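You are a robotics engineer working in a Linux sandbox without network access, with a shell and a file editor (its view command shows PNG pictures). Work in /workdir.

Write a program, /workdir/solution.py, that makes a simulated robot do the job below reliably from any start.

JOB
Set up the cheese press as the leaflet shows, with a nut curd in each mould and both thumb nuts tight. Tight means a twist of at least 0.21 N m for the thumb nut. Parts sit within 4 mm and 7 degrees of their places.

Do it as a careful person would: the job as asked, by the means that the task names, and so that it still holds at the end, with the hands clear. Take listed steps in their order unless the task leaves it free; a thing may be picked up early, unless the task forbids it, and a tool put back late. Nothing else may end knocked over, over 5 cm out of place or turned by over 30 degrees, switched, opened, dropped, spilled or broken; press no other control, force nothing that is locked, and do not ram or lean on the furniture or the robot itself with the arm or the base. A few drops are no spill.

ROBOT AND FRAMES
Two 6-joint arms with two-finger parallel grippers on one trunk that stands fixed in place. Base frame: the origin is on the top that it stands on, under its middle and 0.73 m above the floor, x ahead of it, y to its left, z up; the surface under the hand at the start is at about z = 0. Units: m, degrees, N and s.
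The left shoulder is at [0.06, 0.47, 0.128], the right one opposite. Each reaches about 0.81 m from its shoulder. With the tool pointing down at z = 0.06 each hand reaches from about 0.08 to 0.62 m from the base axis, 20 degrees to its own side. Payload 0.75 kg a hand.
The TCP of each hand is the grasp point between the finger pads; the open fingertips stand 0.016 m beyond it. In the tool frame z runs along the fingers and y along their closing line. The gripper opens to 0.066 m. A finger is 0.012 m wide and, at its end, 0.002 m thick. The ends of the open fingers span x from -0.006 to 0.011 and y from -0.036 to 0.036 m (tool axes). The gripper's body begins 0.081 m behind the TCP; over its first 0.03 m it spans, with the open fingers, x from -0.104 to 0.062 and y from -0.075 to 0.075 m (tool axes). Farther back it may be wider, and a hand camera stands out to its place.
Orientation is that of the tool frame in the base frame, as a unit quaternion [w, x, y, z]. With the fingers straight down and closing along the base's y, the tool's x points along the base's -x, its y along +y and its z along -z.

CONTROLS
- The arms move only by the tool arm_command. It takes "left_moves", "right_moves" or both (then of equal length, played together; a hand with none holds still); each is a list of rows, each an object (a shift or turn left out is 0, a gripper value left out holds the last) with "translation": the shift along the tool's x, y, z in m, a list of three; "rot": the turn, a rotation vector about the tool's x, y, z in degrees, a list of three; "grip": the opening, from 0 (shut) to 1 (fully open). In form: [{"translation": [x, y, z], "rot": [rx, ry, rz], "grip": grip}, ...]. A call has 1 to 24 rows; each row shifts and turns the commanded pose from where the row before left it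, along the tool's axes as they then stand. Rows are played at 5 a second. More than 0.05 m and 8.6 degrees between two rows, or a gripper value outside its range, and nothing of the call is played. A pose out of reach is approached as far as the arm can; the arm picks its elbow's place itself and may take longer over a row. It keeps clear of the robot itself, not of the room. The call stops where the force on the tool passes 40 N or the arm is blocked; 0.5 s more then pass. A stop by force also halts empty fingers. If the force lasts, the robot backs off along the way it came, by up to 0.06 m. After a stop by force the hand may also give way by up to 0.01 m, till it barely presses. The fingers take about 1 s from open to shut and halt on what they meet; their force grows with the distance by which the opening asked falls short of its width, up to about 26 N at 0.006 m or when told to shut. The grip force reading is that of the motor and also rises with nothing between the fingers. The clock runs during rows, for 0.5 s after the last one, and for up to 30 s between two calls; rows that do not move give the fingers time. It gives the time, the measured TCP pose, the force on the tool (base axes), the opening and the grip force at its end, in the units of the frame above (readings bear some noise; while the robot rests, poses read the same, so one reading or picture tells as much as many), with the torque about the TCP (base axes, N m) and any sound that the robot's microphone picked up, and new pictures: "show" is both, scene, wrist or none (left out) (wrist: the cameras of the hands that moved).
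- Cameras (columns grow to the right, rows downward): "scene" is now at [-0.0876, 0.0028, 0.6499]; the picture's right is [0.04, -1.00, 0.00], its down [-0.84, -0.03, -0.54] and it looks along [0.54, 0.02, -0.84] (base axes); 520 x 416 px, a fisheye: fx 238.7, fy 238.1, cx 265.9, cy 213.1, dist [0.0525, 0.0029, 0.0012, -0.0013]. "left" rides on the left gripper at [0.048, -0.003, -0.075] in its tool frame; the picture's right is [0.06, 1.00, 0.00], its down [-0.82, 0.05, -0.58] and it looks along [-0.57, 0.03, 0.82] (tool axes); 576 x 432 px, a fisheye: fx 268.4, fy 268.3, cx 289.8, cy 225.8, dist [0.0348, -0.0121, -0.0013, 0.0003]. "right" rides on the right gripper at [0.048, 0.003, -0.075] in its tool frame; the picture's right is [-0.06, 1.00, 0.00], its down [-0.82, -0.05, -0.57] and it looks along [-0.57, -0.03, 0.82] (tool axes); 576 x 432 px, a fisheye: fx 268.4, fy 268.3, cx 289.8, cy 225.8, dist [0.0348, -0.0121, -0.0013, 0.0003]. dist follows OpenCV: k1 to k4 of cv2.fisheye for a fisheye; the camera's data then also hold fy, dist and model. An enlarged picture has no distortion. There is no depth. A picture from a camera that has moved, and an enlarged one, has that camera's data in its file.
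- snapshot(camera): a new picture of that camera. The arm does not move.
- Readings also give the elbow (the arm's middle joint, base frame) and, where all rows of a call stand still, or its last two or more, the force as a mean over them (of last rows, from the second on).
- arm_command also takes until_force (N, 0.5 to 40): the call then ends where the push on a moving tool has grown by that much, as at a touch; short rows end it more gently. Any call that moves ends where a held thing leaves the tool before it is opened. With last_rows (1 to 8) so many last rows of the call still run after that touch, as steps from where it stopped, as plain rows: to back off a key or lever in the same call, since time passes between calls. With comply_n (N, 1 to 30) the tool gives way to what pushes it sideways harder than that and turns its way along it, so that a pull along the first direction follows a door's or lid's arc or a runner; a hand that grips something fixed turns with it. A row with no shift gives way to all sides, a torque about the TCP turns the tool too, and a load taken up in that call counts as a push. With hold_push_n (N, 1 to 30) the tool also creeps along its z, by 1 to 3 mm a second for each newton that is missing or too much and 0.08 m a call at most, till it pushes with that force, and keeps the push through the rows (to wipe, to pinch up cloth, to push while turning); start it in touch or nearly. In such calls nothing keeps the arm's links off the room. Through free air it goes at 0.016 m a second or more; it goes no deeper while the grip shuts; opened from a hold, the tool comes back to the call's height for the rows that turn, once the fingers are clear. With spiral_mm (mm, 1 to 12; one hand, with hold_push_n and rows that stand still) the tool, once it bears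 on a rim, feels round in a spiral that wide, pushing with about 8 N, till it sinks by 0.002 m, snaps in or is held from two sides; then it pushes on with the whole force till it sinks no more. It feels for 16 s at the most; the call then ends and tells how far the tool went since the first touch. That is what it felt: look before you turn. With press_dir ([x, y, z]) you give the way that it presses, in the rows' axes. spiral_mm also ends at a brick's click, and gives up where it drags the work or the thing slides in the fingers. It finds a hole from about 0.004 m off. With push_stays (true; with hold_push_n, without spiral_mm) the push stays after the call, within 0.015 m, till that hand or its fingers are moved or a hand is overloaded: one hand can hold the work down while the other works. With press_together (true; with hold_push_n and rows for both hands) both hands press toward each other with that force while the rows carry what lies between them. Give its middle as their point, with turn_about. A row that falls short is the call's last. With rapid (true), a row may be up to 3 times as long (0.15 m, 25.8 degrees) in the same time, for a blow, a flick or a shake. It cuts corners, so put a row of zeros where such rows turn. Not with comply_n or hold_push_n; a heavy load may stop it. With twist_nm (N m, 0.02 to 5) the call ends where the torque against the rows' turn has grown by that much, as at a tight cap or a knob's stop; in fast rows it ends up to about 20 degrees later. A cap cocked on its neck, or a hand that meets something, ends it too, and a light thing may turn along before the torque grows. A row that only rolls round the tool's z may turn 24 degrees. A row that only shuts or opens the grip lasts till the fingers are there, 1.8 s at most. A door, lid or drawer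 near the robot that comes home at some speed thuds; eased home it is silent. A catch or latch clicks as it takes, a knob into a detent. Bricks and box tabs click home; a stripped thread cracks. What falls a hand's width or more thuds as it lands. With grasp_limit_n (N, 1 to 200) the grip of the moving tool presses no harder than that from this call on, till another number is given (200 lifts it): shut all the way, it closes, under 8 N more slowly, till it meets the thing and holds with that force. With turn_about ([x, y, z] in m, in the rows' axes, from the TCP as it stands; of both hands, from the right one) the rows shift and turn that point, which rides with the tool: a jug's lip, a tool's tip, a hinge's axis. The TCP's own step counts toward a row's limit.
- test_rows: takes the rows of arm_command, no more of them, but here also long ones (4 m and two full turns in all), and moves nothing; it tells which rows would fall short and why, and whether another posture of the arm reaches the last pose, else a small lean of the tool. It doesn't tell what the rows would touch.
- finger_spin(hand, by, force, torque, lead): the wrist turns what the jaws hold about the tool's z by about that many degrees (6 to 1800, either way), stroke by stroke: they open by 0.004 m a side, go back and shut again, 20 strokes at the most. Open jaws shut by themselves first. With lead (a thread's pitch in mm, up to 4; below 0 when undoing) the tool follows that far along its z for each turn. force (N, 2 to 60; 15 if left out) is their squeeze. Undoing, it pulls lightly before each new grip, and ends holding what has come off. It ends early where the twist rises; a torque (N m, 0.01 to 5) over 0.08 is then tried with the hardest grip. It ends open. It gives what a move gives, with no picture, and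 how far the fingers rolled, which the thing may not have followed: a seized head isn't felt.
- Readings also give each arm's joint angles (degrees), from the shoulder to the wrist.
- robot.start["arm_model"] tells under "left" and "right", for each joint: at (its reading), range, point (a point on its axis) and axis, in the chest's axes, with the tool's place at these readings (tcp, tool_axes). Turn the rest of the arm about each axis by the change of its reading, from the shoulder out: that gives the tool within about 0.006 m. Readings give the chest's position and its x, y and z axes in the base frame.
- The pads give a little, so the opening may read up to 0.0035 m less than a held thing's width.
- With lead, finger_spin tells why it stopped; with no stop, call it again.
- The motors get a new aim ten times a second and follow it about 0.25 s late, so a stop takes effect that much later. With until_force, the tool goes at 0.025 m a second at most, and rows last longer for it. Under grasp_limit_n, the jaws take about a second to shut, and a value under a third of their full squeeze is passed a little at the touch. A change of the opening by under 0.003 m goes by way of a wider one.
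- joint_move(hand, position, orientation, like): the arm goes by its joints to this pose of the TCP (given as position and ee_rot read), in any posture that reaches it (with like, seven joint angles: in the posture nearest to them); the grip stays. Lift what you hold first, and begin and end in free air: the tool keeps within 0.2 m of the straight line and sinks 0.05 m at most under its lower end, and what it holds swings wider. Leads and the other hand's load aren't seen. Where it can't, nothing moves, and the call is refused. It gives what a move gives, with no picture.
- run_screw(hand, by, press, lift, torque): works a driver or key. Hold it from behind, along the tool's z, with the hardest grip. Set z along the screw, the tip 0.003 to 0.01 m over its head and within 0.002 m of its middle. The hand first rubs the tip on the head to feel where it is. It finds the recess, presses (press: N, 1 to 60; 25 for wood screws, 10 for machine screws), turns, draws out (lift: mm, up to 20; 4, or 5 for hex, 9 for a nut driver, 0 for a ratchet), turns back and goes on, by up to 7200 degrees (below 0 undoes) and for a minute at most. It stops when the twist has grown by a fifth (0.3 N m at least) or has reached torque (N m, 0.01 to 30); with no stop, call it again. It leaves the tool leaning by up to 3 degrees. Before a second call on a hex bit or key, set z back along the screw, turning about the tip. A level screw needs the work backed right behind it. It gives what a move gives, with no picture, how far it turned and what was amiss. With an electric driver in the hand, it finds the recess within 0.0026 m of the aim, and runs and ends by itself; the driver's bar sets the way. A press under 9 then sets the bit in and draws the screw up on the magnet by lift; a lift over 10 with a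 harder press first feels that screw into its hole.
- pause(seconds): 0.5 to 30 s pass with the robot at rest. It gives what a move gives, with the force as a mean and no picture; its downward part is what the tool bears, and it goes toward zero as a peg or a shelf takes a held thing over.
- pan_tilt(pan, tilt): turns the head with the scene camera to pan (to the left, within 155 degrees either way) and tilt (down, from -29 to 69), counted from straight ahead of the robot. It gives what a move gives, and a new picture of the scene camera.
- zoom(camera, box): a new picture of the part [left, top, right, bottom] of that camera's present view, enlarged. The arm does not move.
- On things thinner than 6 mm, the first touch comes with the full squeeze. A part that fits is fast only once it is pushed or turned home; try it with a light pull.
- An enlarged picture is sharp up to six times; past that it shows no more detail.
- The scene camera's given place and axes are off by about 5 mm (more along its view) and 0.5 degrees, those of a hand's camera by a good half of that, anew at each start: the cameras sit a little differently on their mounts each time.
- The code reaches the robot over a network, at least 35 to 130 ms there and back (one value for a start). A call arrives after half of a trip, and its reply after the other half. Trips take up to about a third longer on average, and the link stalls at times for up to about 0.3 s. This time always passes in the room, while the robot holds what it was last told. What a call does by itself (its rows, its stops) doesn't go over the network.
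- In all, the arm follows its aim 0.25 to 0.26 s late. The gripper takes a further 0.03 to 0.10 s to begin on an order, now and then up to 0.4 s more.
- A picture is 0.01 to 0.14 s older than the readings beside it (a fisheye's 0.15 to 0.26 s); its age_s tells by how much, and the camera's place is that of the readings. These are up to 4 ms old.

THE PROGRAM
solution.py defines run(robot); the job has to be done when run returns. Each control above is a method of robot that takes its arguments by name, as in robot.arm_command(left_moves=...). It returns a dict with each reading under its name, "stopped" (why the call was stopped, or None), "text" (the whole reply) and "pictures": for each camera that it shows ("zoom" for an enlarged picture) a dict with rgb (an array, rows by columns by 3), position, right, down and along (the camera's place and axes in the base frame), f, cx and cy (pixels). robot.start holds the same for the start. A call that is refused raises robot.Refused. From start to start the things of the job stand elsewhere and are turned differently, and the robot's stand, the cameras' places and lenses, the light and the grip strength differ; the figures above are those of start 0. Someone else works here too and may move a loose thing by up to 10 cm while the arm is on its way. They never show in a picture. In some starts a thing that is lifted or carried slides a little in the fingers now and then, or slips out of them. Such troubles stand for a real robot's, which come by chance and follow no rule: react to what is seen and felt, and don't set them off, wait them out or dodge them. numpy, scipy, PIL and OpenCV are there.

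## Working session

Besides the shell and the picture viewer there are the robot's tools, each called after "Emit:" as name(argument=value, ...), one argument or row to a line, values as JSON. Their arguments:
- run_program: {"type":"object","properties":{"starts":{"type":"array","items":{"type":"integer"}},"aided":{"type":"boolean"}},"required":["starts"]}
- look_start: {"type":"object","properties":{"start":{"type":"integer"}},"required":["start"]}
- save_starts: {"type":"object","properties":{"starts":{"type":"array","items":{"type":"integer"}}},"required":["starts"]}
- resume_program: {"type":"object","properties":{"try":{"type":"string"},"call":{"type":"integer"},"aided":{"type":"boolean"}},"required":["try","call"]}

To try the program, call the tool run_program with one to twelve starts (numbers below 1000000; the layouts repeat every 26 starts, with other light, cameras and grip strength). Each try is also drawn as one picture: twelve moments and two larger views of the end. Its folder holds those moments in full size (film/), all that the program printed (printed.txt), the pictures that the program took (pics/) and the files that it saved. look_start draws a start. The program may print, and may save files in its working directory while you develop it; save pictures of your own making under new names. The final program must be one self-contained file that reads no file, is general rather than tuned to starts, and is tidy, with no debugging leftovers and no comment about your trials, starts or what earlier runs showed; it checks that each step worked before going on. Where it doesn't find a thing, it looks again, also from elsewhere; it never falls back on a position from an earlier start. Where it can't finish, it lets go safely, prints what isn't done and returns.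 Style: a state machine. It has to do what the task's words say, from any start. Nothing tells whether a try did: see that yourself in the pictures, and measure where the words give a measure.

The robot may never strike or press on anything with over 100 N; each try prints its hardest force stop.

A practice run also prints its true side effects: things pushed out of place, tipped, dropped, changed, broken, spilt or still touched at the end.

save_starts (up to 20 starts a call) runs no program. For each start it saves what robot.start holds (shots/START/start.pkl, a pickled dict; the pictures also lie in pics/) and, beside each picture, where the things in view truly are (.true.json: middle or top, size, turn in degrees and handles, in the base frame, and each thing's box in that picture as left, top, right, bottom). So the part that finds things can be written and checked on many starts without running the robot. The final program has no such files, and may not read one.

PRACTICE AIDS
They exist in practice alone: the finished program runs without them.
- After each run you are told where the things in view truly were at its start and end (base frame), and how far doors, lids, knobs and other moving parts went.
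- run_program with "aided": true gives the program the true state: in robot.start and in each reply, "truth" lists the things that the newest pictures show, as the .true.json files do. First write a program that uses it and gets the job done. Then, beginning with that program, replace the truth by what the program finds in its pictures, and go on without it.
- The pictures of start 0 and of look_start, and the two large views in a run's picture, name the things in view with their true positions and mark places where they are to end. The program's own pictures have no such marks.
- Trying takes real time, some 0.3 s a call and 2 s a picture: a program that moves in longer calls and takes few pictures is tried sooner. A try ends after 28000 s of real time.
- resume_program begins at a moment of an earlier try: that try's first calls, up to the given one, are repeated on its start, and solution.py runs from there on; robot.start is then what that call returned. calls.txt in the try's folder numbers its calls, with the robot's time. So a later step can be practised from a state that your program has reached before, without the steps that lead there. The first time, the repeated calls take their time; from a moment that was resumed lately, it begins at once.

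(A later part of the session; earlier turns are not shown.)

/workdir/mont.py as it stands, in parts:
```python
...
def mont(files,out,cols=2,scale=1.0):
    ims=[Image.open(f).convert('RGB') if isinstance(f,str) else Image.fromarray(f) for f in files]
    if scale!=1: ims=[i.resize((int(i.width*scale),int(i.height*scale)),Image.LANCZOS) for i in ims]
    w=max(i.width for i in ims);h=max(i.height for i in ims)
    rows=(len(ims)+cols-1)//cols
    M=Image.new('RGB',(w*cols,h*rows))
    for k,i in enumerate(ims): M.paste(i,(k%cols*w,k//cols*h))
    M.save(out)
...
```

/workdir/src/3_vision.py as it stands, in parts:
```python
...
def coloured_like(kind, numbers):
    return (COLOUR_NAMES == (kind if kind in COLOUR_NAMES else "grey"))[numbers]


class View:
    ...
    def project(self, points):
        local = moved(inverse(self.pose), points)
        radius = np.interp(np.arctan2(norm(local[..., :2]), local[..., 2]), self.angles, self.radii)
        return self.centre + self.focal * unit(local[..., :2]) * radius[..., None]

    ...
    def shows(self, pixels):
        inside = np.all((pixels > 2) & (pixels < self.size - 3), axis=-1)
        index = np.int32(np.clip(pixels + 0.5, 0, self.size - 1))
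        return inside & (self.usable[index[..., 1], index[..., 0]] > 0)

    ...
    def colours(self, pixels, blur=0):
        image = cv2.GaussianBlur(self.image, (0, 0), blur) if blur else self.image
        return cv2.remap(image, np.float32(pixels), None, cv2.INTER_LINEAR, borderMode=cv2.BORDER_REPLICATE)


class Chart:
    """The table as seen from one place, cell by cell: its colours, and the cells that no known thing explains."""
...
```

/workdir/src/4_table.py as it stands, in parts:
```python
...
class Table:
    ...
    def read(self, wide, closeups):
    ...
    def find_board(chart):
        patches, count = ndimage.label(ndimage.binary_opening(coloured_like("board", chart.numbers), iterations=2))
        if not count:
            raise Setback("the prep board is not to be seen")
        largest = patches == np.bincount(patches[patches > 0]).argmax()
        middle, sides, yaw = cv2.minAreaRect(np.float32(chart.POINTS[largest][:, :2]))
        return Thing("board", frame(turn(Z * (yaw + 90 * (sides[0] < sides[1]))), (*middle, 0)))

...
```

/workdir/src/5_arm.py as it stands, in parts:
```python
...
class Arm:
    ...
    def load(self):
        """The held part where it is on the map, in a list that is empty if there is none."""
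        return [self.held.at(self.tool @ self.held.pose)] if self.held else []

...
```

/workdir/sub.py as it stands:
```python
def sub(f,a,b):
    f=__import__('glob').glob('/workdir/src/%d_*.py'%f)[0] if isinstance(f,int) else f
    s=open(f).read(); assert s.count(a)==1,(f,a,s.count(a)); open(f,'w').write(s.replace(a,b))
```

```bash
cd /workdir && cat src/5_arm.py src/6_plan.py
```

```text
# ---------------------------------------------------------------- the arms

UPPER_ARM, FOREARM, HAND, CRANK = 0.3059, 0.3, 0.1997, 11.24
WIDEST = 66 * MM
DOWN = np.diag([-1.0, 1.0, -1.0])
JOINT_LIMITS = np.array([(-150, -65, 21, -85, 20, -165), (150, 67, 157, 85, 121, 165)])


class Arm:
    """One arm: its kinematics, the errors of its readings, its moves and its camera.

    `read` is the tool's pose as the motors tell it, `tool` where it truly is on the map, `aim` the
    commanded joint angles, and `held` the part between the fingers, with its pose in the tool frame.
    """

    def __init__(self, robot, side):
        self.robot, self.side = robot, side
        self.shoulder = np.add(robot.start["arm_model"][side]["point"][1], robot.start["chest position"])
        self.errors, self.variance = np.zeros(24), np.eye(24)
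        self.held = self.mount = None
        self.take_in(robot.start)
        self.aim = self.goal = self.seen_at = self.joints

    def take_in(self, reply):
        w, x, y, z = reply[self.side + "_ee_rot"]
        self.read = frame(Rotation.from_quat([x, y, z, w]).as_matrix(), reply[self.side + "_position"])
        self.joints = self.joints_of(self.read)
        self.opening = reply[self.side + "_width"]
        self.reply = reply

    # Kinematics

    def joints_of(self, pose):
        wrist = moved(pose, -HAND * Z) - self.shoulder
        bend = np.arccos(np.clip((wrist @ wrist - UPPER_ARM ** 2 - FOREARM ** 2) / (2 * UPPER_ARM * FOREARM), -1, 1))
        lift = np.arctan2(norm(wrist[:2]), wrist[2]) - np.arctan2(FOREARM * np.sin(bend), UPPER_ARM + FOREARM * np.cos(bend))
        waist, lift, bend = heading(wrist), np.degrees(lift), np.degrees(bend)
        rest = (turn(Z * waist) @ turn(Y * (lift + bend))).T @ pose[:3, :3]
        return np.array([waist, lift - CRANK, bend + CRANK, heading(rest[:, 2]), angle_between(Z, rest[:, 2]),
                         heading(rest[2] * [-1, 1, 1])])

    def links(self, joints):
        """The tool's pose, and each joint's axis and a point on it."""
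        waist = turn(Z * joints[0])
        forearm = waist @ turn(Y * (joints[1] + joints[2]))
        hand = forearm @ turn(Z * joints[3]) @ turn(Y * joints[4])
        elbow = self.shoulder + UPPER_ARM * waist @ turn(Y * (joints[1] + CRANK)) @ Z
        wrist = elbow + FOREARM * forearm @ Z
        return (frame(hand @ turn(Z * joints[5]), wrist + HAND * hand @ Z),
                np.array([Z, waist @ Y, waist @ Y, forearm @ Z, hand @ Y, hand @ Z]),
                np.array([self.shoulder, self.shoulder, elbow, wrist, wrist, wrist]))

    def pose_of(self, joints):
        return self.links(joints)[0]

    def spare(self, pose):
        """How far the joints stay from their limits at a true pose; below zero it is out of reach."""
        joints = self.joints_of(self.read_for(pose))
        return min((joints - JOINT_LIMITS[0]).min(), (JOINT_LIMITS[1] - joints).min())

    # The errors of the readings: an offset of each joint, of the tool and of the map, and a rest
    # that holds near the posture of the last picture. A Kalman filter learns them.

    def nearness(self, joints):
        return np.exp(-(norm((joints - self.seen_at) * [1, 1, 1, 1, 1, 0.4]) / 40) ** 2)

    def effects(self, read):
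        joints = self.joints_of(read)
        _, axes, points = self.links(joints)
        by_joints = np.hstack([np.radians(np.cross(axes, read[:3, 3] - points)), axes]).T
        return np.hstack([by_joints * [0.8, 0.6, 0.8, 2.5, 2, 2.5], leeway(0.7, 0.3, read), leeway(2.5, 0.3),
                          leeway(0.8, 0.25) * self.nearness(joints)])

    def true_of(self, read):
        error = self.effects(read) @ self.errors
        return frame(turn(error[3:]) @ read[:3, :3], read[:3, 3] + error[:3])

    def read_for(self, pose):
        read = pose
        for _ in range(3):
            error = self.effects(read) @ self.errors
            read = frame(turn(-error[3:]) @ pose[:3, :3], pose[:3, 3] - error[:3])
        return read

    @property
    def tool(self):
        return self.true_of(self.read)

    @property
    def load(self):
        """The held part where it is on the map, in a list that is empty if there is none."""
        return [self.held.at(self.tool @ self.held.pose)] if self.held else []

    # The camera

    def picture(self):
        view = View(self.robot.snapshot(camera=self.side)["pictures"][self.side], self.side)
        if self.mount is None:
            fingers = Thing("fingers", self.read, [finger_edges(self.opening)])
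            fit = Fit([view], [fingers], leeway(3, 0.1), view.eye)
            if fit.support < 0.6:
                raise Setback(f"the {self.side} camera does not show its fingers clearly")
            self.mount = inverse(fit.motion @ self.read) @ view.pose
        view.pose = self.tool @ self.mount
        mask_fingers(view, self.tool, self.opening)
        return view

    def look(self, things):
        """Takes a picture and learns from the known things in it where the hand truly is."""
        view = self.picture()
        fading = np.r_[np.ones(18), np.full(6, 0.9 * self.nearness(self.joints))]
        self.errors, self.seen_at = self.errors * fading, self.joints
        self.variance = self.variance * np.outer(fading, fading) + np.diag(1 - fading ** 2)
        effects = self.effects(self.read)
        expected = effects @ self.variance @ effects.T
        view.pose, place = self.tool @ self.mount, self.tool[:3, 3]
        fit = Fit([view], things, 1.5 * np.linalg.cholesky(expected), place, self.load, starts=60, spacing=7)
        view.support = fit.support
        if fit.support > 0.35:
            change = np.r_[moved(fit.motion, place) - place, turn_vector(fit.motion)]
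            gain = self.variance @ effects.T @ np.linalg.inv(expected + 9 * fit.variance)
            self.errors = self.errors - gain @ change
            self.variance = self.variance - gain @ effects @ self.variance
            view.pose = self.tool @ self.mount
        return view

    # Moves. `goal` holds the joint angles last asked for. Coming down, the arm rests near its aim;
    # on the way up, friction holds the shoulder and the elbow back, so their aim has to lead.

    def lead(self, joints):
        return np.array([0, -0.6 - 3.2 * norm((self.pose_of(joints)[:3, 3] - self.shoulder)[:2]), -0.6, 0, 0, 0])

    def command(self, rows, **options):
        self.take_in(self.robot.arm_command(**{self.side + "_moves": rows}, **options))
        if self.reply["stopped"] or "out of reach" in self.reply["text"]:
            self.aim = self.goal = self.joints
            raise Setback(f"the {self.side} arm stopped: {self.reply['stopped'] or 'out of reach'}")

    def play(self, aims):
        rows = []
        for aim in aims:
            change = inverse(self.pose_of(self.aim)) @ self.pose_of(aim)
            count = 1 + int(max(norm(change[:3, 3]) / 0.048, norm(turn_vector(change)) / 8.4))
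            shift, spin = change[:3, 3] / count, turn_vector(change) / count
            rows += [{"translation": (turn(-spin * i) @ shift).tolist(), "rot": spin.tolist()} for i in range(count)]
            self.aim = aim
        rows.append({})
        for first in range(0, len(rows), 24):
            self.command(rows[first:first + 24])

    def line(self, poses, pace):
        path = []
        for end in map(self.read_for, poses):
            start = self.pose_of(self.goal)
            shift, spin = end[:3, 3] - start[:3, 3], turn_vector(end @ inverse(start))
            count = 1 + int(max(norm(shift), norm(spin) * 3.2 * MM) / pace)
            path += [self.joints_of(frame(turn(spin * share) @ start[:3, :3], start[:3, 3] + shift * share))
                     for share in np.arange(1, count + 1) / count]
            self.goal = path[-1]
        return path

    def go(self, up=(), down=(), pace=25 * MM):
        """Moves in straight lines, first up and across through some true poses, then down through others."""
        self.play([joints + self.lead(joints) for joints in self.line(up, pace)] + self.line(down, pace / 2))

    def accept(self, share=1.0):
        """After a descent in free air: lets the next move make up for a share of what this one missed."""
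        self.aim = self.goal = self.goal + share * (self.joints - self.goal)

    def creep(self, pose):
        self.go(down=[pose], pace=8 * MM)
        self.accept(0.55)

    def grip(self, opening, **options):
        self.command([{"grip": float(np.clip(opening / WIDEST, 0, 1))}, {}], **options)


# ---------------------------------------------------------------- planning

PAD = np.array([3, 0, 13]) * MM  # where the fingertips bear, in the tool frame
TIP_CORNERS = np.array([(-3, 0, 16), (10, 0, 16)]) * MM
HOVER = 45 * MM
STAGING_COST = 5
Stance = namedtuple("Stance", "cost tool")
Plan = namedtuple("Plan", "cost arm part hold step spot")
NO_STANCE, NO_PLAN = Stance(np.inf, None), Plan(np.inf, *[None] * 5)


def cheapest(options, default):
    return min([default, *options], key=lambda option: option.cost)


def gape(kind):
    """The opening with which the fingers come to a part or leave it."""
    return min(WIDEST, (PARTS[kind].width + 16) * MM)


def holds(kind):
    """The ways to hold a part, as their cost and its pose in the tool frame, the best first."""
    pitches = (0, 15, 30) if kind == "bar" else (0, 15, 30, 45, 58)
    offsets = (0, 25, 50, 75) if kind == "bar" else (0,)
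    ways = []
    for pitch, offset in {(a * p, b * o) for p in pitches for o in offsets for a in (-1, 1) for b in (-1, 1)}:
        tool = frame(DOWN @ turn(Y * pitch), np.array([offset, 0, PARTS[kind].grip]) * MM) @ frame(place=-PAD)
        tool = shifted(tool, Z * max(0, 2.2 * MM - moved(tool, TIP_CORNERS)[:, 2].min()))
        ways.append((abs(pitch) / 8 + (pitch / 12) ** 2 + (offset / 25) ** 2, inverse(tool)))
    return sorted(ways, key=lambda way: way[0])


def clearance(tool, boxes, points):
    points = moved(inverse(tool), points[norm(points - moved(tool, -0.08 * Z)) < 0.24])[:, None]
    return norm(np.maximum(0, np.maximum(boxes[:, 0] - points, points - boxes[:, 1]))).min(initial=1)


def upward(tool):
    """The direction nearest to straight up in which the fingers slide along a part."""
    return unit(Z - tool[2, 1] * tool[:3, 1])


def within_reach(arm, tool):
    """The pose, leaned outward or inward about its place as far as it takes to reach it."""
    across = np.cross(unit((tool[:3, 3] - arm.shoulder) * [1, 1, 0]), Z)
    for lean in sorted(range(-39, 60, 3), key=abs):
        leaned = about(turn(across * lean), tool[:3, 3]) @ tool
        if arm.spare(leaned) >= 0:
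            return leaned
    raise Setback(f"the way is out of the {arm.side} arm's reach")


def stance(table, arm, part, hold, rise, without=()):
    """The best pose of the tool on a part, from which it can go up by `rise` without turning."""
    obstacles, boxes = table.obstacles(without), gripper_boxes(gape(part.kind))
    corners = np.array([list(itertools.product(*box.T)) for box in boxes]).reshape(-1, 3)
    best = NO_STANCE
    ways_up = [part] if part.kind == "follower" else [part, part.flipped()]
    for way_up, yaw in itertools.product(ways_up, range(0, 360, 180 if part.kind == "bar" else 10)):
        tool = way_up.pose @ frame(turn(Z * yaw)) @ inverse(hold)
        if tool[2, 2] > -0.45 or abs(tool[2, 1]) > 0.5:
            continue
        way = [shifted(tool, upward(tool) * height) for height in np.linspace(0, rise, 4)]
        spare = min(arm.spare(way[0]), arm.spare(way[-1]))
        low = moved(tool, corners)
        if spare < 0 or (low[:, 2] - table.ground(low, 2 * MM)).min() < 0.8 * MM:
            continue
        near = obstacles[obstacles[:, 2] > low[:, 2].min() + MM]
        gap = min(clearance(pose, boxes, near) for pose in way) / MM
        if gap > 2:
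            outlook = tool[:3, 0] @ (table.board.foot - tool[:3, 3])
            cost = ((max(0, 12 - gap) / 2.2) ** 2 + (max(0, 8 - spare) / 5) ** 2 + 4 * abs(tool[2, 1]) + 2 * outlook
                    + (arm.joints_of(tool)[5] / 150) ** 2)
            best = cheapest([Stance(cost, tool)], best)
    return best


def seating(table, arm, step, hold):
    """The stance in which a held part is let go on the press."""
    kind, end = step
    level = PARTS[kind].seat
    if kind == "nut":
        level = ROD_TOP - 12
    if kind == "curd":
        level = PARTS[kind].entry + 3 - moved(inverse(hold), TIP_CORNERS)[:, 2].min() / MM
    part = Thing(kind, table.seat(step) @ frame(place=(level - PARTS[kind].seat) * MM * Z))
    below = [thing for (_, other), thing in table.seated.items() if end * other >= 0]
    return stance(table, arm, part, hold, (PARTS[kind].entry + 14 - level) * MM, below)


def picking(table, arm, part, hold, gone=None):
    return stance(table, arm, part, hold, HOVER, [part, gone])


def direct_plan(table, arms, parts, steps, gone=None, limit=np.inf):
    """A plan to take one of the parts straight to its seat."""
    best = NO_PLAN
    for (cost, hold), arm in itertools.product(holds(parts[0].kind), arms):
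        if cost - 1 > min(best.cost, limit):
            break
        pick, part = min(((picking(table, arm, p, hold, gone).cost, p) for p in parts), key=lambda pair: pair[0])
        if cost + pick - 0.5 < best.cost:
            place, step = min((seating(table, arm, s, hold).cost, s) for s in steps)
            best = cheapest([Plan(cost + pick + place, arm, part, hold, step, None)], best)
    return best


def free_spots(table, part, arms):
    """Flat, free places for a part that the given arms can get to, the handiest first."""
    outline = part.at(np.eye(4)).skin() * [1, 1, 0]
    outline = np.unique(outline.round(4), axis=0)
    others = cKDTree(table.obstacles([part])[:, :2])
    grid = np.mgrid[0.12:0.48:0.015, -0.33:0.331:0.015, 0:1].reshape(3, -1).T + table.board.foot * Y
    reach = np.max([norm((grid - arm.shoulder)[:, :2]) for arm in arms], axis=0)
    spots = []
    for yaw in range(0, 180, 15 if part.kind == "bar" else 180):
        points = grid[:, None] + outline @ turn(Z * yaw).T
        edge = table.beyond(table.board, points)
        on_board, on_table = edge.max(1) < -2 * MM, edge.min(1) > 12 * MM
        gap = others.query(points[..., :2], distance_upper_bound=0.06)[0].min(1)
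        cost = 40 * np.maximum(np.abs(reach - 0.4) - 0.08, 0) + 80 * np.maximum(0.045 - gap, 0) + on_table
        spots += [(cost[i], frame(turn(Z * yaw), grid[i] + Z * BOARD_TOP * on_board[i]))
                  for i in np.flatnonzero((on_board | on_table) & (gap > 12 * MM) & (edge.max(1) < 0.1))]
    chosen = []
    for _, pose in sorted(spots, key=lambda spot: spot[0]):
        if len(chosen) < 6 and all(norm((pose - other)[:3, 3]) > 0.025 for other in chosen):
            chosen.append(pose)
    return [part.at(pose) for pose in chosen]


def staged_plan(table, arms, parts, steps):
    """A plan to set a part down on a free spot, from where either arm can take it to the press."""
    best = NO_PLAN
    takers = [arm for arm in arms if any(seating(table, arm, step, holds(step[0])[0][1]).cost < 20 for step in steps)]
    for part, arm in itertools.product(parts, arms):
        picks = ((cost + picking(table, arm, part, hold).cost, hold) for cost, hold in holds(part.kind))
        picks = list(itertools.islice((pick for pick in picks if pick[0] < best.cost), 2))
        for spot in free_spots(table, part, [arm] if arm in takers else arms) if picks else []:
            for cost, hold in picks:
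                cost += picking(table, arm, spot, hold, part).cost
                if cost + 1 < best.cost:
                    cost += direct_plan(table, arms, [spot], steps, part, best.cost - cost).cost
                    best = cheapest([Plan(cost, arm, part, hold, None, spot)], best)
    return best._replace(cost=best.cost + STAGING_COST)


def route(table, arm, end):
    """Poses from the tool's present one to `end`: up, across just clear of everything, and down."""
    first, last = arm.joints, arm.joints_of(arm.read_for(end))
    count = 2 + int(np.abs((last - first) / [3.5, 3.5, 5, 6, 6, 7.5]).max())
    poses = [arm.true_of(arm.pose_of(joints)) for joints in np.linspace(first, last, count)]
    boxes, obstacles = gripper_boxes(arm.opening), table.obstacles()
    if arm.held:
        boxes = np.vstack([boxes, [(arm.held.skin().min(0), arm.held.skin().max(0))]])
    heights = np.array([pose[2, 3] for pose in poses])
    for index, pose in list(enumerate(poses))[1:-1]:
        while clearance(shifted(pose, (heights[index] - pose[2, 3]) * Z), boxes, obstacles) < 18 * MM and heights[index] < 0.3:
            heights[index] += 10 * MM
    heights = ndimage.maximum_filter1d(heights, 3)
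    heights = np.minimum(np.maximum.accumulate(heights), np.maximum.accumulate(heights[::-1])[::-1])
    poses = [poses[0], *(shifted(pose, (height - pose[2, 3]) * Z) for pose, height in zip(poses, heights)), end]
    way = []
    for start, stop in zip(poses, poses[1:]):
        count = 1 + int(abs(stop[2, 3] - start[2, 3]) / 0.024)
        way += [within_reach(arm, shifted(stop, (start - stop)[:3, 3] * left / count)) for left in range(count)[::-1]]
    return way[:-count], way[-count:]
```

```bash
cd /workdir && cat src/7_job.py; cat exp/det.py; cat dev.py; cat exp/trace.py; cat build.py sub.py
```

```text
# ---------------------------------------------------------------- the job

class Job:
    """The state machine. Each state is a method that returns the next one; a Setback leads to `recover`."""

    def __init__(self, robot):
        self.robot, self.table = robot, Table(robot)
        self.arms = [Arm(robot, side) for side in ("left", "right")]
        self.plan, self.setbacks, self.attempts = NO_PLAN, Counter(), 0
        self.goal = self.seat = self.spotter = None
        self.best_support = 0.0

    @property
    def arm(self):
        return self.plan.arm

    @property
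    def kind(self):
        return self.plan.part.kind

    @property
    def open_steps(self):
        return [step for step in STEPS if step not in self.table.seated]

    def run(self):
        state = self.begin
        while state:
            try:
                state = state()
            except (Setback, self.robot.Refused) as setback:
                print(f"{state.__name__}: {setback}")
                self.setbacks[len(self.open_steps)] += 1
                state = self.recover if max(self.setbacks.values()) < 4 else None

    # The states

    def begin(self):
        for arm in self.arms:
            arm.go([frame(DOWN, arm.tool[:3, 3] * [1, 1, 0] + 0.27 * Z), self.rest_pose(arm)])
        self.table.survey()
        for arm in self.arms:
            arm.look(self.table.things)
        return self.choose

    def survey(self):
        for arm in self.arms:
            if norm((arm.tool - self.rest_pose(arm))[:3, 3]) > 0.03:
                arm.go(*route(self.table, arm, self.rest_pose(arm)))
                arm.grip(WIDEST)
        self.table.survey()
        return self.choose

    def choose(self):
        if not self.open_steps:
            return None
        kind = self.open_steps[0][0]
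        steps = [step for step in self.open_steps if step[0] == kind]
        parts = [part for part in self.table.loose if part.kind == kind]
        if not parts:
            raise Setback(f"no {kind} is to be seen")
        self.plan = direct_plan(self.table, self.arms, parts, steps)
        if self.plan.cost > STAGING_COST + 1:
            self.plan = cheapest([staged_plan(self.table, self.arms, parts, steps)], self.plan)
        if self.plan.cost == np.inf:
            raise Setback(f"there is no way to take the {kind} to the press")
        return self.reach

    def reach(self):
        arm, part = self.arm, self.plan.part
        self.goal = picking(self.table, arm, part, self.plan.hold).tool
        up = upward(self.goal)
        arm.grip(gape(self.kind))
        self.travel(shifted(self.goal, up * HOVER))
        clear = ((part.skin() - moved(self.goal, PAD)) @ up).max() + 9 * MM
        for _ in range(14):
            self.find_part()
            off = (arm.tool - self.goal)[:3, 3]
            height, aside = off @ up, norm(off - up * (off @ up))
            if height < 1.2 * MM and aside < 3 * MM:
                return self.grasp
            if height > clear + 6 * MM:
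                height = clear + 3 * MM
            elif aside > 2.5 * MM:
                height = max(height - MM, 0)
            else:
                height = max(0.3 * height - 1.5 * MM, 0)
            arm.creep(shifted(self.goal, up * height))
        raise Setback(f"the fingers do not come down round the {self.kind}")

    def grasp(self):
        arm, part = self.arm, self.plan.part
        arm.grip(0, grasp_limit_n=12 if self.kind == "curd" else 200)
        arm.held = part.at(inverse(self.goal) @ part.pose)
        if arm.held.axis[2] > 0:
            arm.held = arm.held.flipped()
        arm.held.pose[:3, 3] += (inverse(arm.tool) @ self.goal)[:3, 3] * [1, 0, 1]
        self.table.loose.remove(part)
        self.check_grip()
        arm.go([shifted(self.goal, upward(self.goal) * 30 * MM)], pace=12 * MM)
        self.best_support, self.attempts = 0.0, 0
        self.find_load(arm.look(self.table.things), 2)
        return self.carry

    def carry(self):
        arm, (_, _, _, _, step, spot) = self.arm, self.plan
        self.goal = (seating(self.table, arm, step, arm.held.pose) if step else picking(self.table, arm, spot, arm.held.pose)).tool
        if self.goal is None:
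            raise Setback(f"the {self.kind} sits badly in the fingers")
        self.seat = self.table.seat(step) if step else spot.pose
        self.travel(self.at_height(self.entry + 16 * MM))
        return self.align

    def align(self):
        """Creeps down to just over the entry, steering by the pictures; starts anew if it ends up off."""
        arm = self.arm
        play = PARTS[self.kind].play * MM if self.plan.step else 4 * MM
        for round_ in range(5):
            self.measure()
            for _ in range(12):
                if self.height < self.entry + 3 * MM:
                    break
                arm.creep(self.at_height(max(self.height - 3.5 * MM, self.entry + 1.5 * MM)))
                self.check_grip()
            self.measure()
            if self.miss < play * (1 + round_ / 4):
                return self.lower
            self.back_off()
        raise Setback(f"the {self.kind} cannot be steered over its place")

    def lower(self):
        arm, start, top = self.arm, self.arm.true_of(self.arm.pose_of(self.arm.goal)), self.height
        end = self.height_at(self.goal)
        depth = lag = 0.0
        while self.height > end + 0.5 * MM and lag < (3 * MM if self.height < end + 2 * MM else 7 * MM):
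            depth += np.clip((min(self.height - end, self.entry - self.height)) / 2, 2 * MM, 8 * MM)
            arm.go(down=[shifted(start, -depth * self.seat[:3, 2])], pace=8 * MM)
            lag = max(depth - (top - self.height), 0)
            self.check_grip()
        if self.height < end + 2.5 * MM:
            return self.tighten if self.kind == "nut" and self.plan.step else self.release
        self.back_off()
        self.attempts += 1
        if self.attempts > 6:
            raise Setback(f"the {self.kind} does not go down into its place")
        return self.align

    def tighten(self):
        return self.release

    def release(self):
        arm, step = self.arm, self.plan.step
        part = arm.load[0].at(self.seat)
        arm.held = None
        arm.grip(gape(self.kind))
        tool = arm.tool
        arm.go([within_reach(arm, shifted(tool, upward(tool) * rise)) for rise in (20 * MM, 40 * MM)], pace=10 * MM)
        if step:
            self.table.seated[step] = part
            view = arm.look(self.table.things)
            Fit([view], [self.table.base], leeway(0.7, 0.2), part.foot, self.table.press, starts=6).move_cameras([view])
            fit = Fit([view], [part], leeway([1, 1, 0.3], 0.3), part.middle, self.table.press, starts=10)
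            part.pose = fit.motion @ part.pose
        else:
            self.table.loose.append(part)
        return self.survey

    def recover(self):
        return None

    # Their helpers

    @staticmethod
    def rest_pose(arm):
        """Beside the board, out of the scene camera's way, with the hand's camera on the press."""
        side = np.sign(arm.shoulder[1])
        return frame(turn(Z * -90 * side) @ DOWN @ turn(Y * -22), (0.31, 0.38 * side, 0.25))

    def travel(self, pose):
        up, down = route(self.table, self.arm, within_reach(self.arm, shifted(pose, 12 * MM * Z)))
        self.arm.go(up, [*down, within_reach(self.arm, pose)])
        self.arm.accept(0.7)

    def back_off(self):
        above = [within_reach(self.arm, self.at_height(self.entry + rise)) for rise in (22 * MM, 14 * MM)]
        self.arm.go(above[:1], above[1:], pace=8 * MM)
        self.arm.accept(0.5)

    @property
    def entry(self):
        return (PARTS[self.kind].entry - PARTS[self.kind].seat) * MM if self.plan.step else 0.0

    def height_at(self, tool):
        return moved(inverse(self.seat) @ tool, self.arm.held.foot)[2]

    @property
    def height(self):
        """How far the held part is above its seat."""
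        return self.height_at(self.arm.tool)

    def at_height(self, height):
        """The pose of the tool that has the held part square over its seat."""
        yaw = heading((inverse(self.seat) @ self.goal @ self.arm.held.pose)[:3, 0])
        yaw = 180 * round(yaw / 180) if self.kind == "bar" else yaw
        return self.seat @ frame(turn(Z * yaw), Z * height) @ inverse(self.arm.held.pose)

    @property
    def miss(self):
        """How far the held part's hole or middle is from where it has to come down."""
        points = np.outer((-1, 1), X) * (ROD_X * MM if self.kind == "bar" else 0)
        wanted = self.at_height(self.height) @ self.arm.held.pose
        return norm((moved(self.arm.load[0].pose, points) - moved(wanted, points))[:, :2]).max()

    def check_grip(self):
        if not -5 < self.arm.opening / MM - PARTS[self.kind].width < 2:
            raise Setback(f"the fingers stand {self.arm.opening / MM:.0f} mm apart, which is not the {self.kind}'s width")

    def find_part(self):
        part, view = self.plan.part, self.arm.look(self.table.things)
        flat = part.axis[2] > 0.995
        spread = leeway([1.5, 1.5, 0.3], [0.2, 0.2, 1]) if flat else leeway([1.5, 1.5, 0.6], 1.5)
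        fit = Fit([view], [part], spread, part.middle, self.table.things, starts=10)
        if fit.support < 0.3:
            raise Setback(f"the {part.kind} is no longer where it was")
        part.pose, self.goal = fit.motion @ part.pose, fit.motion @ self.goal

    def find_load(self, view, doubt=1):
        """Measures how the part sits in the fingers; looks more widely if it seems to have slid."""
        arm, pad = self.arm, moved(self.arm.tool, PAD)
        fit = Fit([view], arm.load, doubt * leeway([0.7, 0.4, 0.4], [0.4, 1.2, 0.5], arm.tool), pad, starts=16)
        if fit.support < max(0.85 * self.best_support, 0.5):
            wide = Fit([view], arm.load, leeway([4, 0.5, 4], [1, 10, 1], arm.tool), pad, starts=150)
            fit = wide if wide.support > fit.support + 0.08 else fit
        if fit.support < 0.25:
            raise Setback(f"the {self.kind} is not seen in the fingers")
        self.best_support = max(self.best_support, fit.support)
        arm.held.pose = inverse(arm.tool) @ fit.motion @ arm.load[0].pose

    def measure(self):
        arm, table = self.arm, self.table
        view = arm.look(table.things)
        self.find_load(view)
        if self.plan.step and self.kind == "bar":
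            self.measure_from_aside()
        elif self.plan.step:
            fit = Fit([view], table.press, leeway(0.6, 0.15), arm.load[0].foot, arm.load, starts=6)
            self.seat = fit.motion @ table.seat(self.plan.step)

    def measure_from_aside(self):
        """The bar hides the press from its own hand, so the head and the other hand watch its ends."""
        arm, table = self.arm, self.table
        tips = moved(table.base.pose, np.array([(-ROD_X, 0, ROD_TOP - 25), (ROD_X, 0, ROD_TOP - 25)]) * MM)
        other, = (a for a in self.arms if a is not arm)
        closeups = []
        for wide in (table.overview, other.look(table.things)):
            views = [wide.zoom(self.robot, pixel) for pixel in wide.project(tips)]
            Fit(views, table.press, leeway(0.7, 0.1), tips.mean(0), arm.load, starts=10).move_cameras(views)
            closeups += views
        fit = Fit(closeups, arm.load, leeway(2, 0.8), arm.load[0].middle, [table.base], starts=30)
        arm.held.pose = inverse(arm.tool) @ fit.motion @ arm.load[0].pose


def run(robot):
    Job(robot).run()
exec(open('dev.py').read())
import copy
D=pickle.load(open('exp/sur.pkl','rb')); ims=[]
for s,(W,V,wide) in D.items():
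    if 'ONLY' in globals() and s not in ONLY: continue
    true=wide.pose.copy()
    for v in V+[wide]: v.pose=v.given
    T=Table(None); t=time.time(); T.read(wide,V); t1=time.time()-t
    M=true@inverse(wide.pose); o=[]
    for p in [T.board,T.base]+T.loose:
        q=p.at(M@p.pose); w=min((w for w in W if w.kind==p.kind),key=lambda w:norm(w.middle-q.middle)); e=norm(w.middle-q.middle)*1000; a=angle_between(Z,p.axis)-w.t['tilt']
        if e>1.5 or abs(a)>2 or getattr(p,'score',2)<1.25: o.append('%s %.1fmm %.0f/%d s%.2f'%(p.kind,e,a,w.t['tilt'],getattr(p,'score',0)))
    print(s,'%.1fs'%t1,len(T.loose),'z',round(moved(M,[.33,0,0])[2]*1000,1),turn_vector(M)[:2],'base',round(angle_between(Z,T.base.axis),1),round(T.base.foot[2]*1000,1),'leaf',np.round(moved(M,T.leaflet.foot)*1000),o)
import pickle,glob,time,sys,os
for _f in sorted(glob.glob('/workdir/src/[1-9]_*.py')): exec(compile(open(_f).read(),_f,'exec'))
from mont import mont
np.set_printoptions(precision=2,suppress=True,linewidth=200)
def rpose(r,h):
    q=r[h+'_ee_rot']; return frame(Rotation.from_quat(q[1:]+q[:1]).as_matrix(),r[h+'_position'])
def draw(view,things,scale=2,fit=None,others=(),gamma=.8):
    im=cv2.resize(np.uint8(255*(np.clip(view.image,0,255)/255)**gamma),None,fx=scale,fy=scale,interpolation=cv2.INTER_CUBIC)
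    if not things: return im
    p=Probes(view,things,others,np.zeros(3),leeway(.01,.001),4)
    if not len(p.points): return im
    f=(p.strengths*np.exp(-.5*p.offsets**2)).max(1)
    for u,g in zip(p.pixels,f):
        cv2.circle(im,tuple(np.int32(((u+.5)*scale-.5)*16)),16 if scale>1 else 10,(0,255,0) if g>.4 else (255,0,0),-1,cv2.LINE_AA,4)
    return im
def truth_things(T):
    out=[]
    bd=[t for t in T if 'board' in t['name']]
    for t in T:
        k=t['name'].split()[-1]
        if k not in SHAPES: continue
        R=turn(Z*t['yaw']); c=np.array(t['centre'])
        if t['tilt']>3 and bd:
            b=bd[0]; l=turn(Z*b['yaw']).T@(c-b['centre']); i=np.argmax(np.abs(l[:2])-[.36,.16]); o=turn(Z*b['yaw'])[:,i]*np.sign(l[i])
            R=turn(np.cross(Z,o)*t['tilt'])
        th=Thing(k,frame(R)); th.pose[:3,3]=c-R[:,2]*th.height/2; th.t=t; out.append(th)
    return out
def records(folder):
    f=open(folder+'/rec.pkl','rb')
    while True:
        try: n,k,r=pickle.load(f)
        except EOFError: return
        if isinstance(r,dict):
            for p in r['pictures'].values(): p['rgb']=cv2.imdecode(p['rgb'],1)
        yield n,k,r
# ---- dev tracing
import pickle,time,sys,traceback,os
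np.set_printoptions(precision=1,suppress=True,linewidth=200)
_F=None
def P(*a):
    global _F
    if _F is None: _F=open(globals().get('LOGNAME','log.txt'),'w')
    __builtins__['print'](*a,file=_F,flush=True) if isinstance(__builtins__,dict) else __builtins__.print(*a,file=_F,flush=True)
_print=print
def print(*a): P('!!',*a); _print(*a)
class Rec:
    def __init__(s,robot):
        s.r=robot; s.Refused=robot.Refused; s.start=robot.start; s.n=0; s.clock=0; s.f=open('rec.pkl','wb'); s.put('start',{},robot.start); Rec.me=s
    def put(s,name,k,r):
        if isinstance(r,dict):
            s.clock=r.get('clock',s.clock)
            r=dict(r); r['pictures']={c:{**p,'rgb':cv2.imencode('.png',p['rgb'],[cv2.IMWRITE_PNG_COMPRESSION,1])[1]} for c,p in (r.get('pictures') or {}).items()}
        pickle.dump((name,k,r),s.f); s.f.flush()
    def __getattr__(s,name):
        def call(**k):
            s.n+=1
            try: r=getattr(s.r,name)(**k)
            except s.Refused as e: s.put(name,k,str(e)); raise
            s.put(name,k,r)
            extra=[l for l in r['text'].split('\n') if not l.startswith(('left_','right_','chest','head','clock','stops so','left joints','right joints'))]
            if name not in('snapshot','zoom','pan_tilt') and extra: P('      TEXT',s.n,name,extra)
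            return r
        return call
def _wrap(cls,name,after=None,before=None):
    if not hasattr(cls,name): return
    f=getattr(cls,name)
    def g(s,*a,**k):
        if before: before(s,*a,**k)
        r=f(s,*a,**k)
        if after: after(s,r,*a,**k)
        return r
    g.__name__=name; setattr(cls,name,g)
FITS=[]
def _fit(s,r,views,things,spread,pivot,others=(),**k):
    s.tag='%s:%.2f/%d%s'%(things[0].kind if len(things)==1 else 'all' if things[0].kind=='board' else 'press',s.support,s.count,str((moved(s.motion,pivot)-pivot)*1000).replace(' ',',').replace(',,',',').replace('[,','['))
    FITS.append(s.tag)
    if 'ONFIT' in globals(): ONFIT(s,views,things,others)
_wrap(Fit,'__init__',_fit)
def fits():
    t=' '.join(FITS[-7:]); FITS.clear(); return t
def rel(j):
    r=inverse(j.seat)@j.arm.load[0].pose
    return 'rel %s tilt %s%s'%(r[:3,3]*1000,np.degrees(r[:2,2]),' yaw %.2f'%(wrap(2*heading(r[:3,0]))/2) if j.kind=='bar' else '')
for _n in 'begin survey search choose reach grasp carry align lower tighten release recover give_up finish'.split():
    _wrap(Job,_n,before=lambda s,_n=_n:(FITS.clear(),P('[%d %.0fs] %s'%(Rec.me.n,Rec.me.clock,_n))))
_wrap(Job,'choose',lambda s,r:r==s.reach and P('== %s %s %s cost %.1f at %s tilt %.0f pitch %.0f x %.0f spot %s'%(s.kind,s.plan.step,s.arm.side,s.plan.cost,s.plan.part.foot*1000,angle_between(Z,s.plan.part.axis),angle_between(-Z,s.plan.hold[:3,2]),s.plan.hold[0,3]*1000,s.plan.spot and s.plan.spot.foot*1000)))
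_wrap(Job,'find_part',lambda s,r:P('   part',Rec.me.n,'off',(inverse(s.goal)@s.arm.tool)[:3,3]*1000,fits()))
_wrap(Job,'grasp',lambda s,r:P('   held',Rec.me.n,'w %.1f'%(s.arm.opening*1000),s.arm.held.foot*1000,np.degrees(s.arm.held.axis[:2]),fits()))
_wrap(Job,'measure',lambda s,r:P('   meas',Rec.me.n,rel(s),'miss %.1f'%(s.miss*1000),'held',s.arm.held.foot*1000,fits()))
_wrap(Job,'release',lambda s,r:P('   released',Rec.me.n,moved(inverse(s.table.base.pose),s.table.seated[s.plan.step].foot)*1000 if s.plan.step in s.table.seated else '',fits()))
def _cg(s,r):
    c=sys._getframe(2).f_code.co_name
    if c in('lower','align'): P('     ',c,rel(s),'F',s.arm.reply[s.arm.side+'_wrist_force'])
_wrap(Job,'check_grip',_cg)
_run=run
def run(robot):
    try: _run(robot if 'REPLAY' in globals() else Rec(robot))
    except Exception: P(traceback.format_exc()); raise
import sys,glob
src=''.join(open(f).read() for f in sorted(glob.glob('/workdir/src/[1-9]_*.py')))
src=src.rstrip('\n')+'\n'
for f in sys.argv[1:]: src+='\n\n'+open(f).read()
open('/workdir/solution.py','w').write(src)
compile(src,'solution.py','exec')
print(len(src.splitlines()),'lines')
def sub(f,a,b):
    f=__import__('glob').glob('/workdir/src/%d_*.py'%f)[0] if isinstance(f,int) else f
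    s=open(f).read(); assert s.count(a)==1,(f,a,s.count(a)); open(f,'w').write(s.replace(a,b))
```

```bash
cd /workdir && cat exp/nut2.py; cat exp/aid.py; cat exp/mk.py; cat exp/collect.py
```

```text
def nut_truth(s,a):
    return ' '.join('%s(%d,%d,%d y%d t%d)'%(t['name'].split()[-1],*np.round(np.array(t['centre'])*1000),t['yaw'],t['tilt']) for t in s.robot.snapshot(camera=a.side)['truth'] if ('thumb' in t['name'] or 'bar' in t['name']) and t['centre'][2]>.05)
def where(s,a,end):
    return 'tool %s %s'%(moved(inverse(s.table.seat(('nut',end))),a.tool[:3,3])*1000,np.degrees(a.tool[:2,2]))
def onto(s,a,end,z):
    T=s.table; seat=T.seat(('nut',end))
    tools=[seat@frame(turn(Z*y)@DOWN,Z*z) for y in range(0,360,5)]
    goal=min(tools,key=lambda t:abs(a.joints_of(t)[5]+140))
    a.grip(.046); s.plan=s.plan._replace(arm=a); s.travel(shifted(goal,Z*.04))
    for h in(.03,.02,.008,.002,0):
        a.look(T.things); a.creep(shifted(goal,Z*h))
    a.accept(); a.play([a.goal+.5*a.lead(a.goal)]); P('  onto',Rec.me.n,where(s,a,end),nut_truth(s,a))
def raw(s,a,rows,**k):
    r=s.robot.arm_command(**{a.side+'_moves':rows},**k); a.take_in(r); return r
def stroke(s,a,end,by):
    n=1+int(abs(by)/23.9)
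    r=raw(s,a,[{'grip':0}]+[{'rot':[0,0,by/n]}]*n+[{},{},{}],grasp_limit_n=200); w=a.opening
    b=raw(s,a,[{'grip':.65}]+[{'rot':[0,0,-by/n]}]*n+[{'translation':[0,0,.00125*by/360]},{},{},{}])
    P('  stroke w',w,'T',r[a.side+'_torque'][2],'back',b[a.side+'_torque'][2],'F',r[a.side+'_wrist_force'],r[a.side+'_finger_force'],where(s,a,end))
def curve(s,a,end,lim,grip=0,N=18):
    raw(s,a,[{'grip':grip},{}],grasp_limit_n=200); tot=0; L=[]
    for k in range(N):
        r=raw(s,a,[{'rot':[0,0,15]},{},{},{},{}]); tot+=15; L.append('%.2f/%.1f'%(r[a.side+'_torque'][2],a.opening*1000))
        done=r[a.side+'_torque'][2]>lim
        if done: break
    n=1+int(abs(tot)/23.9); raw(s,a,[{'grip':.65}]+[{'rot':[0,0,-tot/n]}]*n)
    P('  curve',Rec.me.n,tot,' '.join(L),where(s,a,end),nut_truth(s,a))
    return done
def off(s,a):
    a.accept(); a.go([shifted(a.tool,Z*.05)],pace=.01); a.go(*route(s.table,a,s.rest_pose(a)))

def fine(s,a,end):
    raw(s,a,[{'grip':0},{}]+[{'rot':[0,0,-20]}]*1,grasp_limit_n=200); raw(s,a,[{'grip':.65}]+[{'rot':[0,0,20]}]*7+[{'grip':0}]+[{'rot':[0,0,-20]}]*6+[{'grip':.65},{'grip':0}]); tot=0; L=[]
    P('  undone',nut_truth(s,a)); top=0; late=0
    while tot<270 and late<8:
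        st=20 if top<.2 else 5
        r=raw(s,a,[{'rot':[0,0,st]},{}]); tot+=st; t=r[a.side+'_torque'][2]; top=max(top,t); L.append('%.2f/%.1f'%(t,a.opening*1000)); late+=top>.38
    n=1+int(abs(tot)/23.9); raw(s,a,[{'grip':.65}]+[{'rot':[0,0,-tot/n]}]*n)
    P('  fine',Rec.me.n,tot,' '.join(L),where(s,a,end),nut_truth(s,a))
def choose(s):
    for a,end in zip(s.arms,(-1,1)):
        for z in(.011,.006,.0):
            onto(s,a,end,z); fine(s,a,end); a.play([a.goal]); a.accept(); a.go([shifted(a.tool,Z*.05)],pace=.01)
        P('errors',a.errors[6:9]*.7,a.errors[9:12]*.3)
        a.go(*route(s.table,a,s.rest_pose(a)))
Job.choose=choose
_b=Job.begin
def begin(s):
    a=s.arms[1]; a.play([a.aim+[0,0,0,0,0,k] for k in(60,120,180)]); a.goal=a.aim
    return _b(s)
Job.begin=begin
def truth_things(T):
    out=[]
    bd=[t for t in T if 'board' in t['name']]
    for t in T:
        k=t['name'].split()[-1]
        if k not in SHAPES: continue
        R=turn(Z*t['yaw']); c=np.array(t['centre'])
        if t['tilt']>3 and bd:
            b=bd[0]; l=turn(Z*b['yaw']).T@(c-b['centre']); i=np.argmax(np.abs(l[:2])-[.36,.16]); o=turn(Z*b['yaw'])[:,i]*np.sign(l[i])
            R=turn(Z*heading(o))@turn(Y*t['tilt'])
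        th=Thing(k,frame(R)); th.pose[:3,3]=c-R[:,2]*th.height/2; th.t=t; out.append(th)
    return out
def _survey(T):
    r=T.robot.pan_tilt(pan=0,tilt=57); tr=r['truth']
    if T.board is None:
        tr=[t for t in tr if 'board' not in t['name']]; W=truth_things(tr+[{'name':'board','centre':[.35,-.01,.005],'yaw':-90,'tilt':0}]); T.board=[w for w in W if w.kind=='board'][0]; T.base=[w for w in W if w.kind=='base'][0]
        T.leaflet=np.array([(.535+.72*z,y+T.board.foot[1],z) for z in np.arange(0,.27,.02) for y in np.arange(-.22,.23,.02)])
        T.overview=v=View(r['pictures']['scene'],'scene'); V=[v]+[v.zoom(T.robot,v.project([.33,y,0])) for y in(-.25,0,.25)]
        Fit(V,W,leeway(6,.6),v.eye,starts=10,spacing=10).move_cameras(V)
        for w in W:
            if w.kind in PARTS and T.beyond(T.base,w.foot)<0: T.seated[(w.kind,0 if w.kind=='bar' else int(np.sign(moved(inverse(T.base.pose),w.foot)[0])))]=w
        K=list(PARTS); top=max([K.index(k) for k,_ in T.seated],default=0)
        for st in STEPS:
            if K.index(st[0])<top and st not in T.seated: T.seated[st]=Thing(st[0],T.seat(st))
    W=truth_things(tr+[T.board.t]); T.loose=[]; on=[]
    for w in W:
        if w.kind=='base': on.append('base moved %s %s'%((w.foot-T.base.foot)*1000,w.t['yaw']))
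        if w.kind not in PARTS: continue
        if T.beyond(T.base,w.foot)<0: on.append('%s %s %d'%(w.kind,moved(inverse(T.base.pose),w.foot)*1000,w.t['tilt']))
        else: T.loose.append(w)
    P('   truth',on[0],on[1:][-2:])
Table.survey=_survey
exec(open('dev.py').read())
import json
out={}
for d in sorted(glob.glob('runs/021_start*')):
    s=int(d.split('start')[1]); R=list(records(d))
    T=[r for n,k,r in R if n=='pan_tilt'][0]['truth']
    T=[t for t in T if 'board' not in t['name']]
    bd=[t for n,k,r in R for t in r.get('truth',[]) if 'board' in t['name']]
    if not bd:
        y=[t for t in T if 'cream' in t['name']][0]['centre'][1]-.51; bd=[{'name':'board','centre':[.35,y,.005],'yaw':-90,'tilt':0}]
    W=truth_things(T+bd[:1])
    wide=View([r for n,k,r in R if n=='pan_tilt'][0]['pictures']['scene'],'scene')
    V=[View(r['pictures']['zoom']) for n,k,r in R if n=='zoom']
    f=Fit(V,W,leeway(6,.6),V[0].eye,starts=20,spacing=10); f.move_cameras(V+[wide])
    print(s,round(f.support,2),turn_vector(f.motion),(moved(f.motion,V[0].eye)-V[0].eye)*1000,(moved(f.motion,[.33,0,0])-[.33,0,0])*1000,[(w.kind,w.t['tilt']) for w in W if w.t['tilt']])
    for w in W:
        f=Fit(V,[w],leeway([1,1,.1],[.01,.01,.5]) if not w.t['tilt'] else leeway(1,1),w.middle,[o for o in W if o is not w],starts=8); w.pose=f.motion@w.pose
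    out[s]=(W,V,wide)
pickle.dump(out,open('exp/sur.pkl','wb'))
mont([np.uint8(out[s][2].image[110:300,90:440]) for s in out],'v/a.png',3,1.25)
def begin(s):
    for arm in s.arms:
        arm.go([frame(DOWN, arm.tool[:3, 3] * [1, 1, 0] + 0.27 * Z), s.rest_pose(arm)])
    v=View(s.robot.pan_tilt(pan=0,tilt=57)['pictures']['scene'],'scene')
    for x in(.17,.40):
        for c in(-120,-40,40,120): v.zoom(s.robot,v.project([x,0,0])+[c,0])
    for a in s.arms: s.robot.snapshot(camera=a.side)
Job.begin=begin
```

```bash
cd /workdir && cat exp/nut.py; cat mont.py
```

```text
def nut_truth(s,a):
    return ' '.join('%s(%d,%d,%d y%d t%d)'%(t['name'].split()[-1],*np.round(np.array(t['centre'])*1000),t['yaw'],t['tilt']) for t in s.robot.snapshot(camera=a.side)['truth'] if ('thumb' in t['name'] or 'bar' in t['name']) and t['centre'][2]>.05)
def where(s,a,end):
    return 'tool %s %s'%(moved(inverse(s.table.seat(('nut',end))),a.tool[:3,3])*1000,np.degrees(a.tool[:2,2]))
def onto(s,a,end,z):
    T=s.table; seat=T.seat(('nut',end))
    tools=[seat@frame(turn(Z*y)@DOWN,Z*z) for y in range(0,360,5)]
    goal=min(tools,key=lambda t:abs(a.joints_of(t)[5]+140))
    a.grip(.046); s.plan=s.plan._replace(arm=a); s.travel(shifted(goal,Z*.04))
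    for h in(.03,.02,.008,.002,0):
        a.look(T.things); a.creep(shifted(goal,Z*h))
    a.accept(); a.play([a.goal+.5*a.lead(a.goal)]); P('  onto',Rec.me.n,where(s,a,end),nut_truth(s,a))
def raw(s,a,rows,**k):
    r=s.robot.arm_command(**{a.side+'_moves':rows},**k); a.take_in(r); return r
def stroke(s,a,end,by):
    n=1+int(abs(by)/23.9)
    r=raw(s,a,[{'grip':0}]+[{'rot':[0,0,by/n]}]*n+[{},{},{}],grasp_limit_n=200); w=a.opening
    b=raw(s,a,[{'grip':.65}]+[{'rot':[0,0,-by/n]}]*n+[{'translation':[0,0,.00125*by/360]},{},{},{}])
    P('  stroke w',w,'T',r[a.side+'_torque'][2],'back',b[a.side+'_torque'][2],'F',r[a.side+'_wrist_force'],r[a.side+'_finger_force'],where(s,a,end))
def curve(s,a,end,lim,grip=0,N=18):
    raw(s,a,[{'grip':grip},{}],grasp_limit_n=200); tot=0; L=[]
    for k in range(N):
        r=raw(s,a,[{'rot':[0,0,15]},{},{},{},{}]); tot+=15; L.append('%.2f/%.1f'%(r[a.side+'_torque'][2],a.opening*1000))
        done=r[a.side+'_torque'][2]>lim
        if done: break
    n=1+int(abs(tot)/23.9); raw(s,a,[{'grip':.65}]+[{'rot':[0,0,-tot/n]}]*n)
    P('  curve',Rec.me.n,tot,' '.join(L),where(s,a,end),nut_truth(s,a))
    return done
def off(s,a):
    a.accept(); a.go([shifted(a.tool,Z*.05)],pace=.01); a.go(*route(s.table,a,s.rest_pose(a)))
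_rel=Job.release
def release(s):
    nxt=_rel(s); a=s.arm
    if s.kind=='nut' and s.plan.step:
        end=s.plan.step[1]; onto(s,a,end,.008+.018); both=not s.open_steps
        for k in range(8): stroke(s,a,end,265)
        P(nut_truth(s,a))
        if both:
            curve(s,a,end,1,.65,4)
            for k in range(4):
                if curve(s,a,end,.36): break
            a.play([a.goal]); off(s,a); a=[x for x in s.arms if x is not a][0]; onto(s,a,-end,.0185)
            for k in range(4):
                if curve(s,a,-end,.36): break
            for k in range(2):
                if curve(s,a,-end,.7): break
        a.play([a.goal]); off(s,a)
    return nxt
Job.release=release
import sys
from PIL import Image
def mont(files,out,cols=2,scale=1.0):
    ims=[Image.open(f).convert('RGB') if isinstance(f,str) else Image.fromarray(f) for f in files]
    if scale!=1: ims=[i.resize((int(i.width*scale),int(i.height*scale)),Image.LANCZOS) for i in ims]
    w=max(i.width for i in ims);h=max(i.height for i in ims)
    rows=(len(ims)+cols-1)//cols
    M=Image.new('RGB',(w*cols,h*rows))
    for k,i in enumerate(ims): M.paste(i,(k%cols*w,k//cols*h))
    M.save(out)
if __name__=='__main__':
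    mont(sys.argv[4:],sys.argv[1],int(sys.argv[2]),float(sys.argv[3]))
```

```bash
cd /workdir && python3 - <<'E'
from sub import sub
sub('dev.py','if not len(p.points)','if not len(p.pixels)')
sub(4,'''        largest = patches == np.bincount(patches[patches > 0]).argmax()
        middle, sides, yaw = cv2.minAreaRect(np.float32(chart.POINTS[largest][:, :2]))''','''        sizes = np.bincount(patches[patches > 0])
        middle, sides, yaw = cv2.minAreaRect(np.float32(chart.POINTS[sizes[patches] > sizes.max() / 20][:, :2]))''')
E
cat > exp/x.py <<'E'
exec(open('dev.py').read())
D=pickle.load(open('exp/sur.pkl','rb')); ims=[]
for s in (33,34,37,29):
    W,V,wide=D[s]
    ch=Chart(wide,V)
    rgb=np.zeros(ch.POINTS.shape,np.float32)
    for view in [wide,*V]:
        px=view.project(ch.POINTS); sh=view.shows(px); rgb[sh]=view.colours(px,blur=.5 if view is wide else 1.2)[sh]
    g=coloured_like('spring',ch.numbers)
    im=np.uint8(np.clip(rgb*1.2,0,255)); im2=im.copy(); im2[g]=(255,0,255)
    ims+= [np.ascontiguousarray(im[::-1,::-1]),np.ascontiguousarray(im2[::-1,::-1])]
mont(ims,'v/a.png',2,.9)
E
python3 -c "exec(open('exp/x.py').read())"
```

```text
(no output)
```

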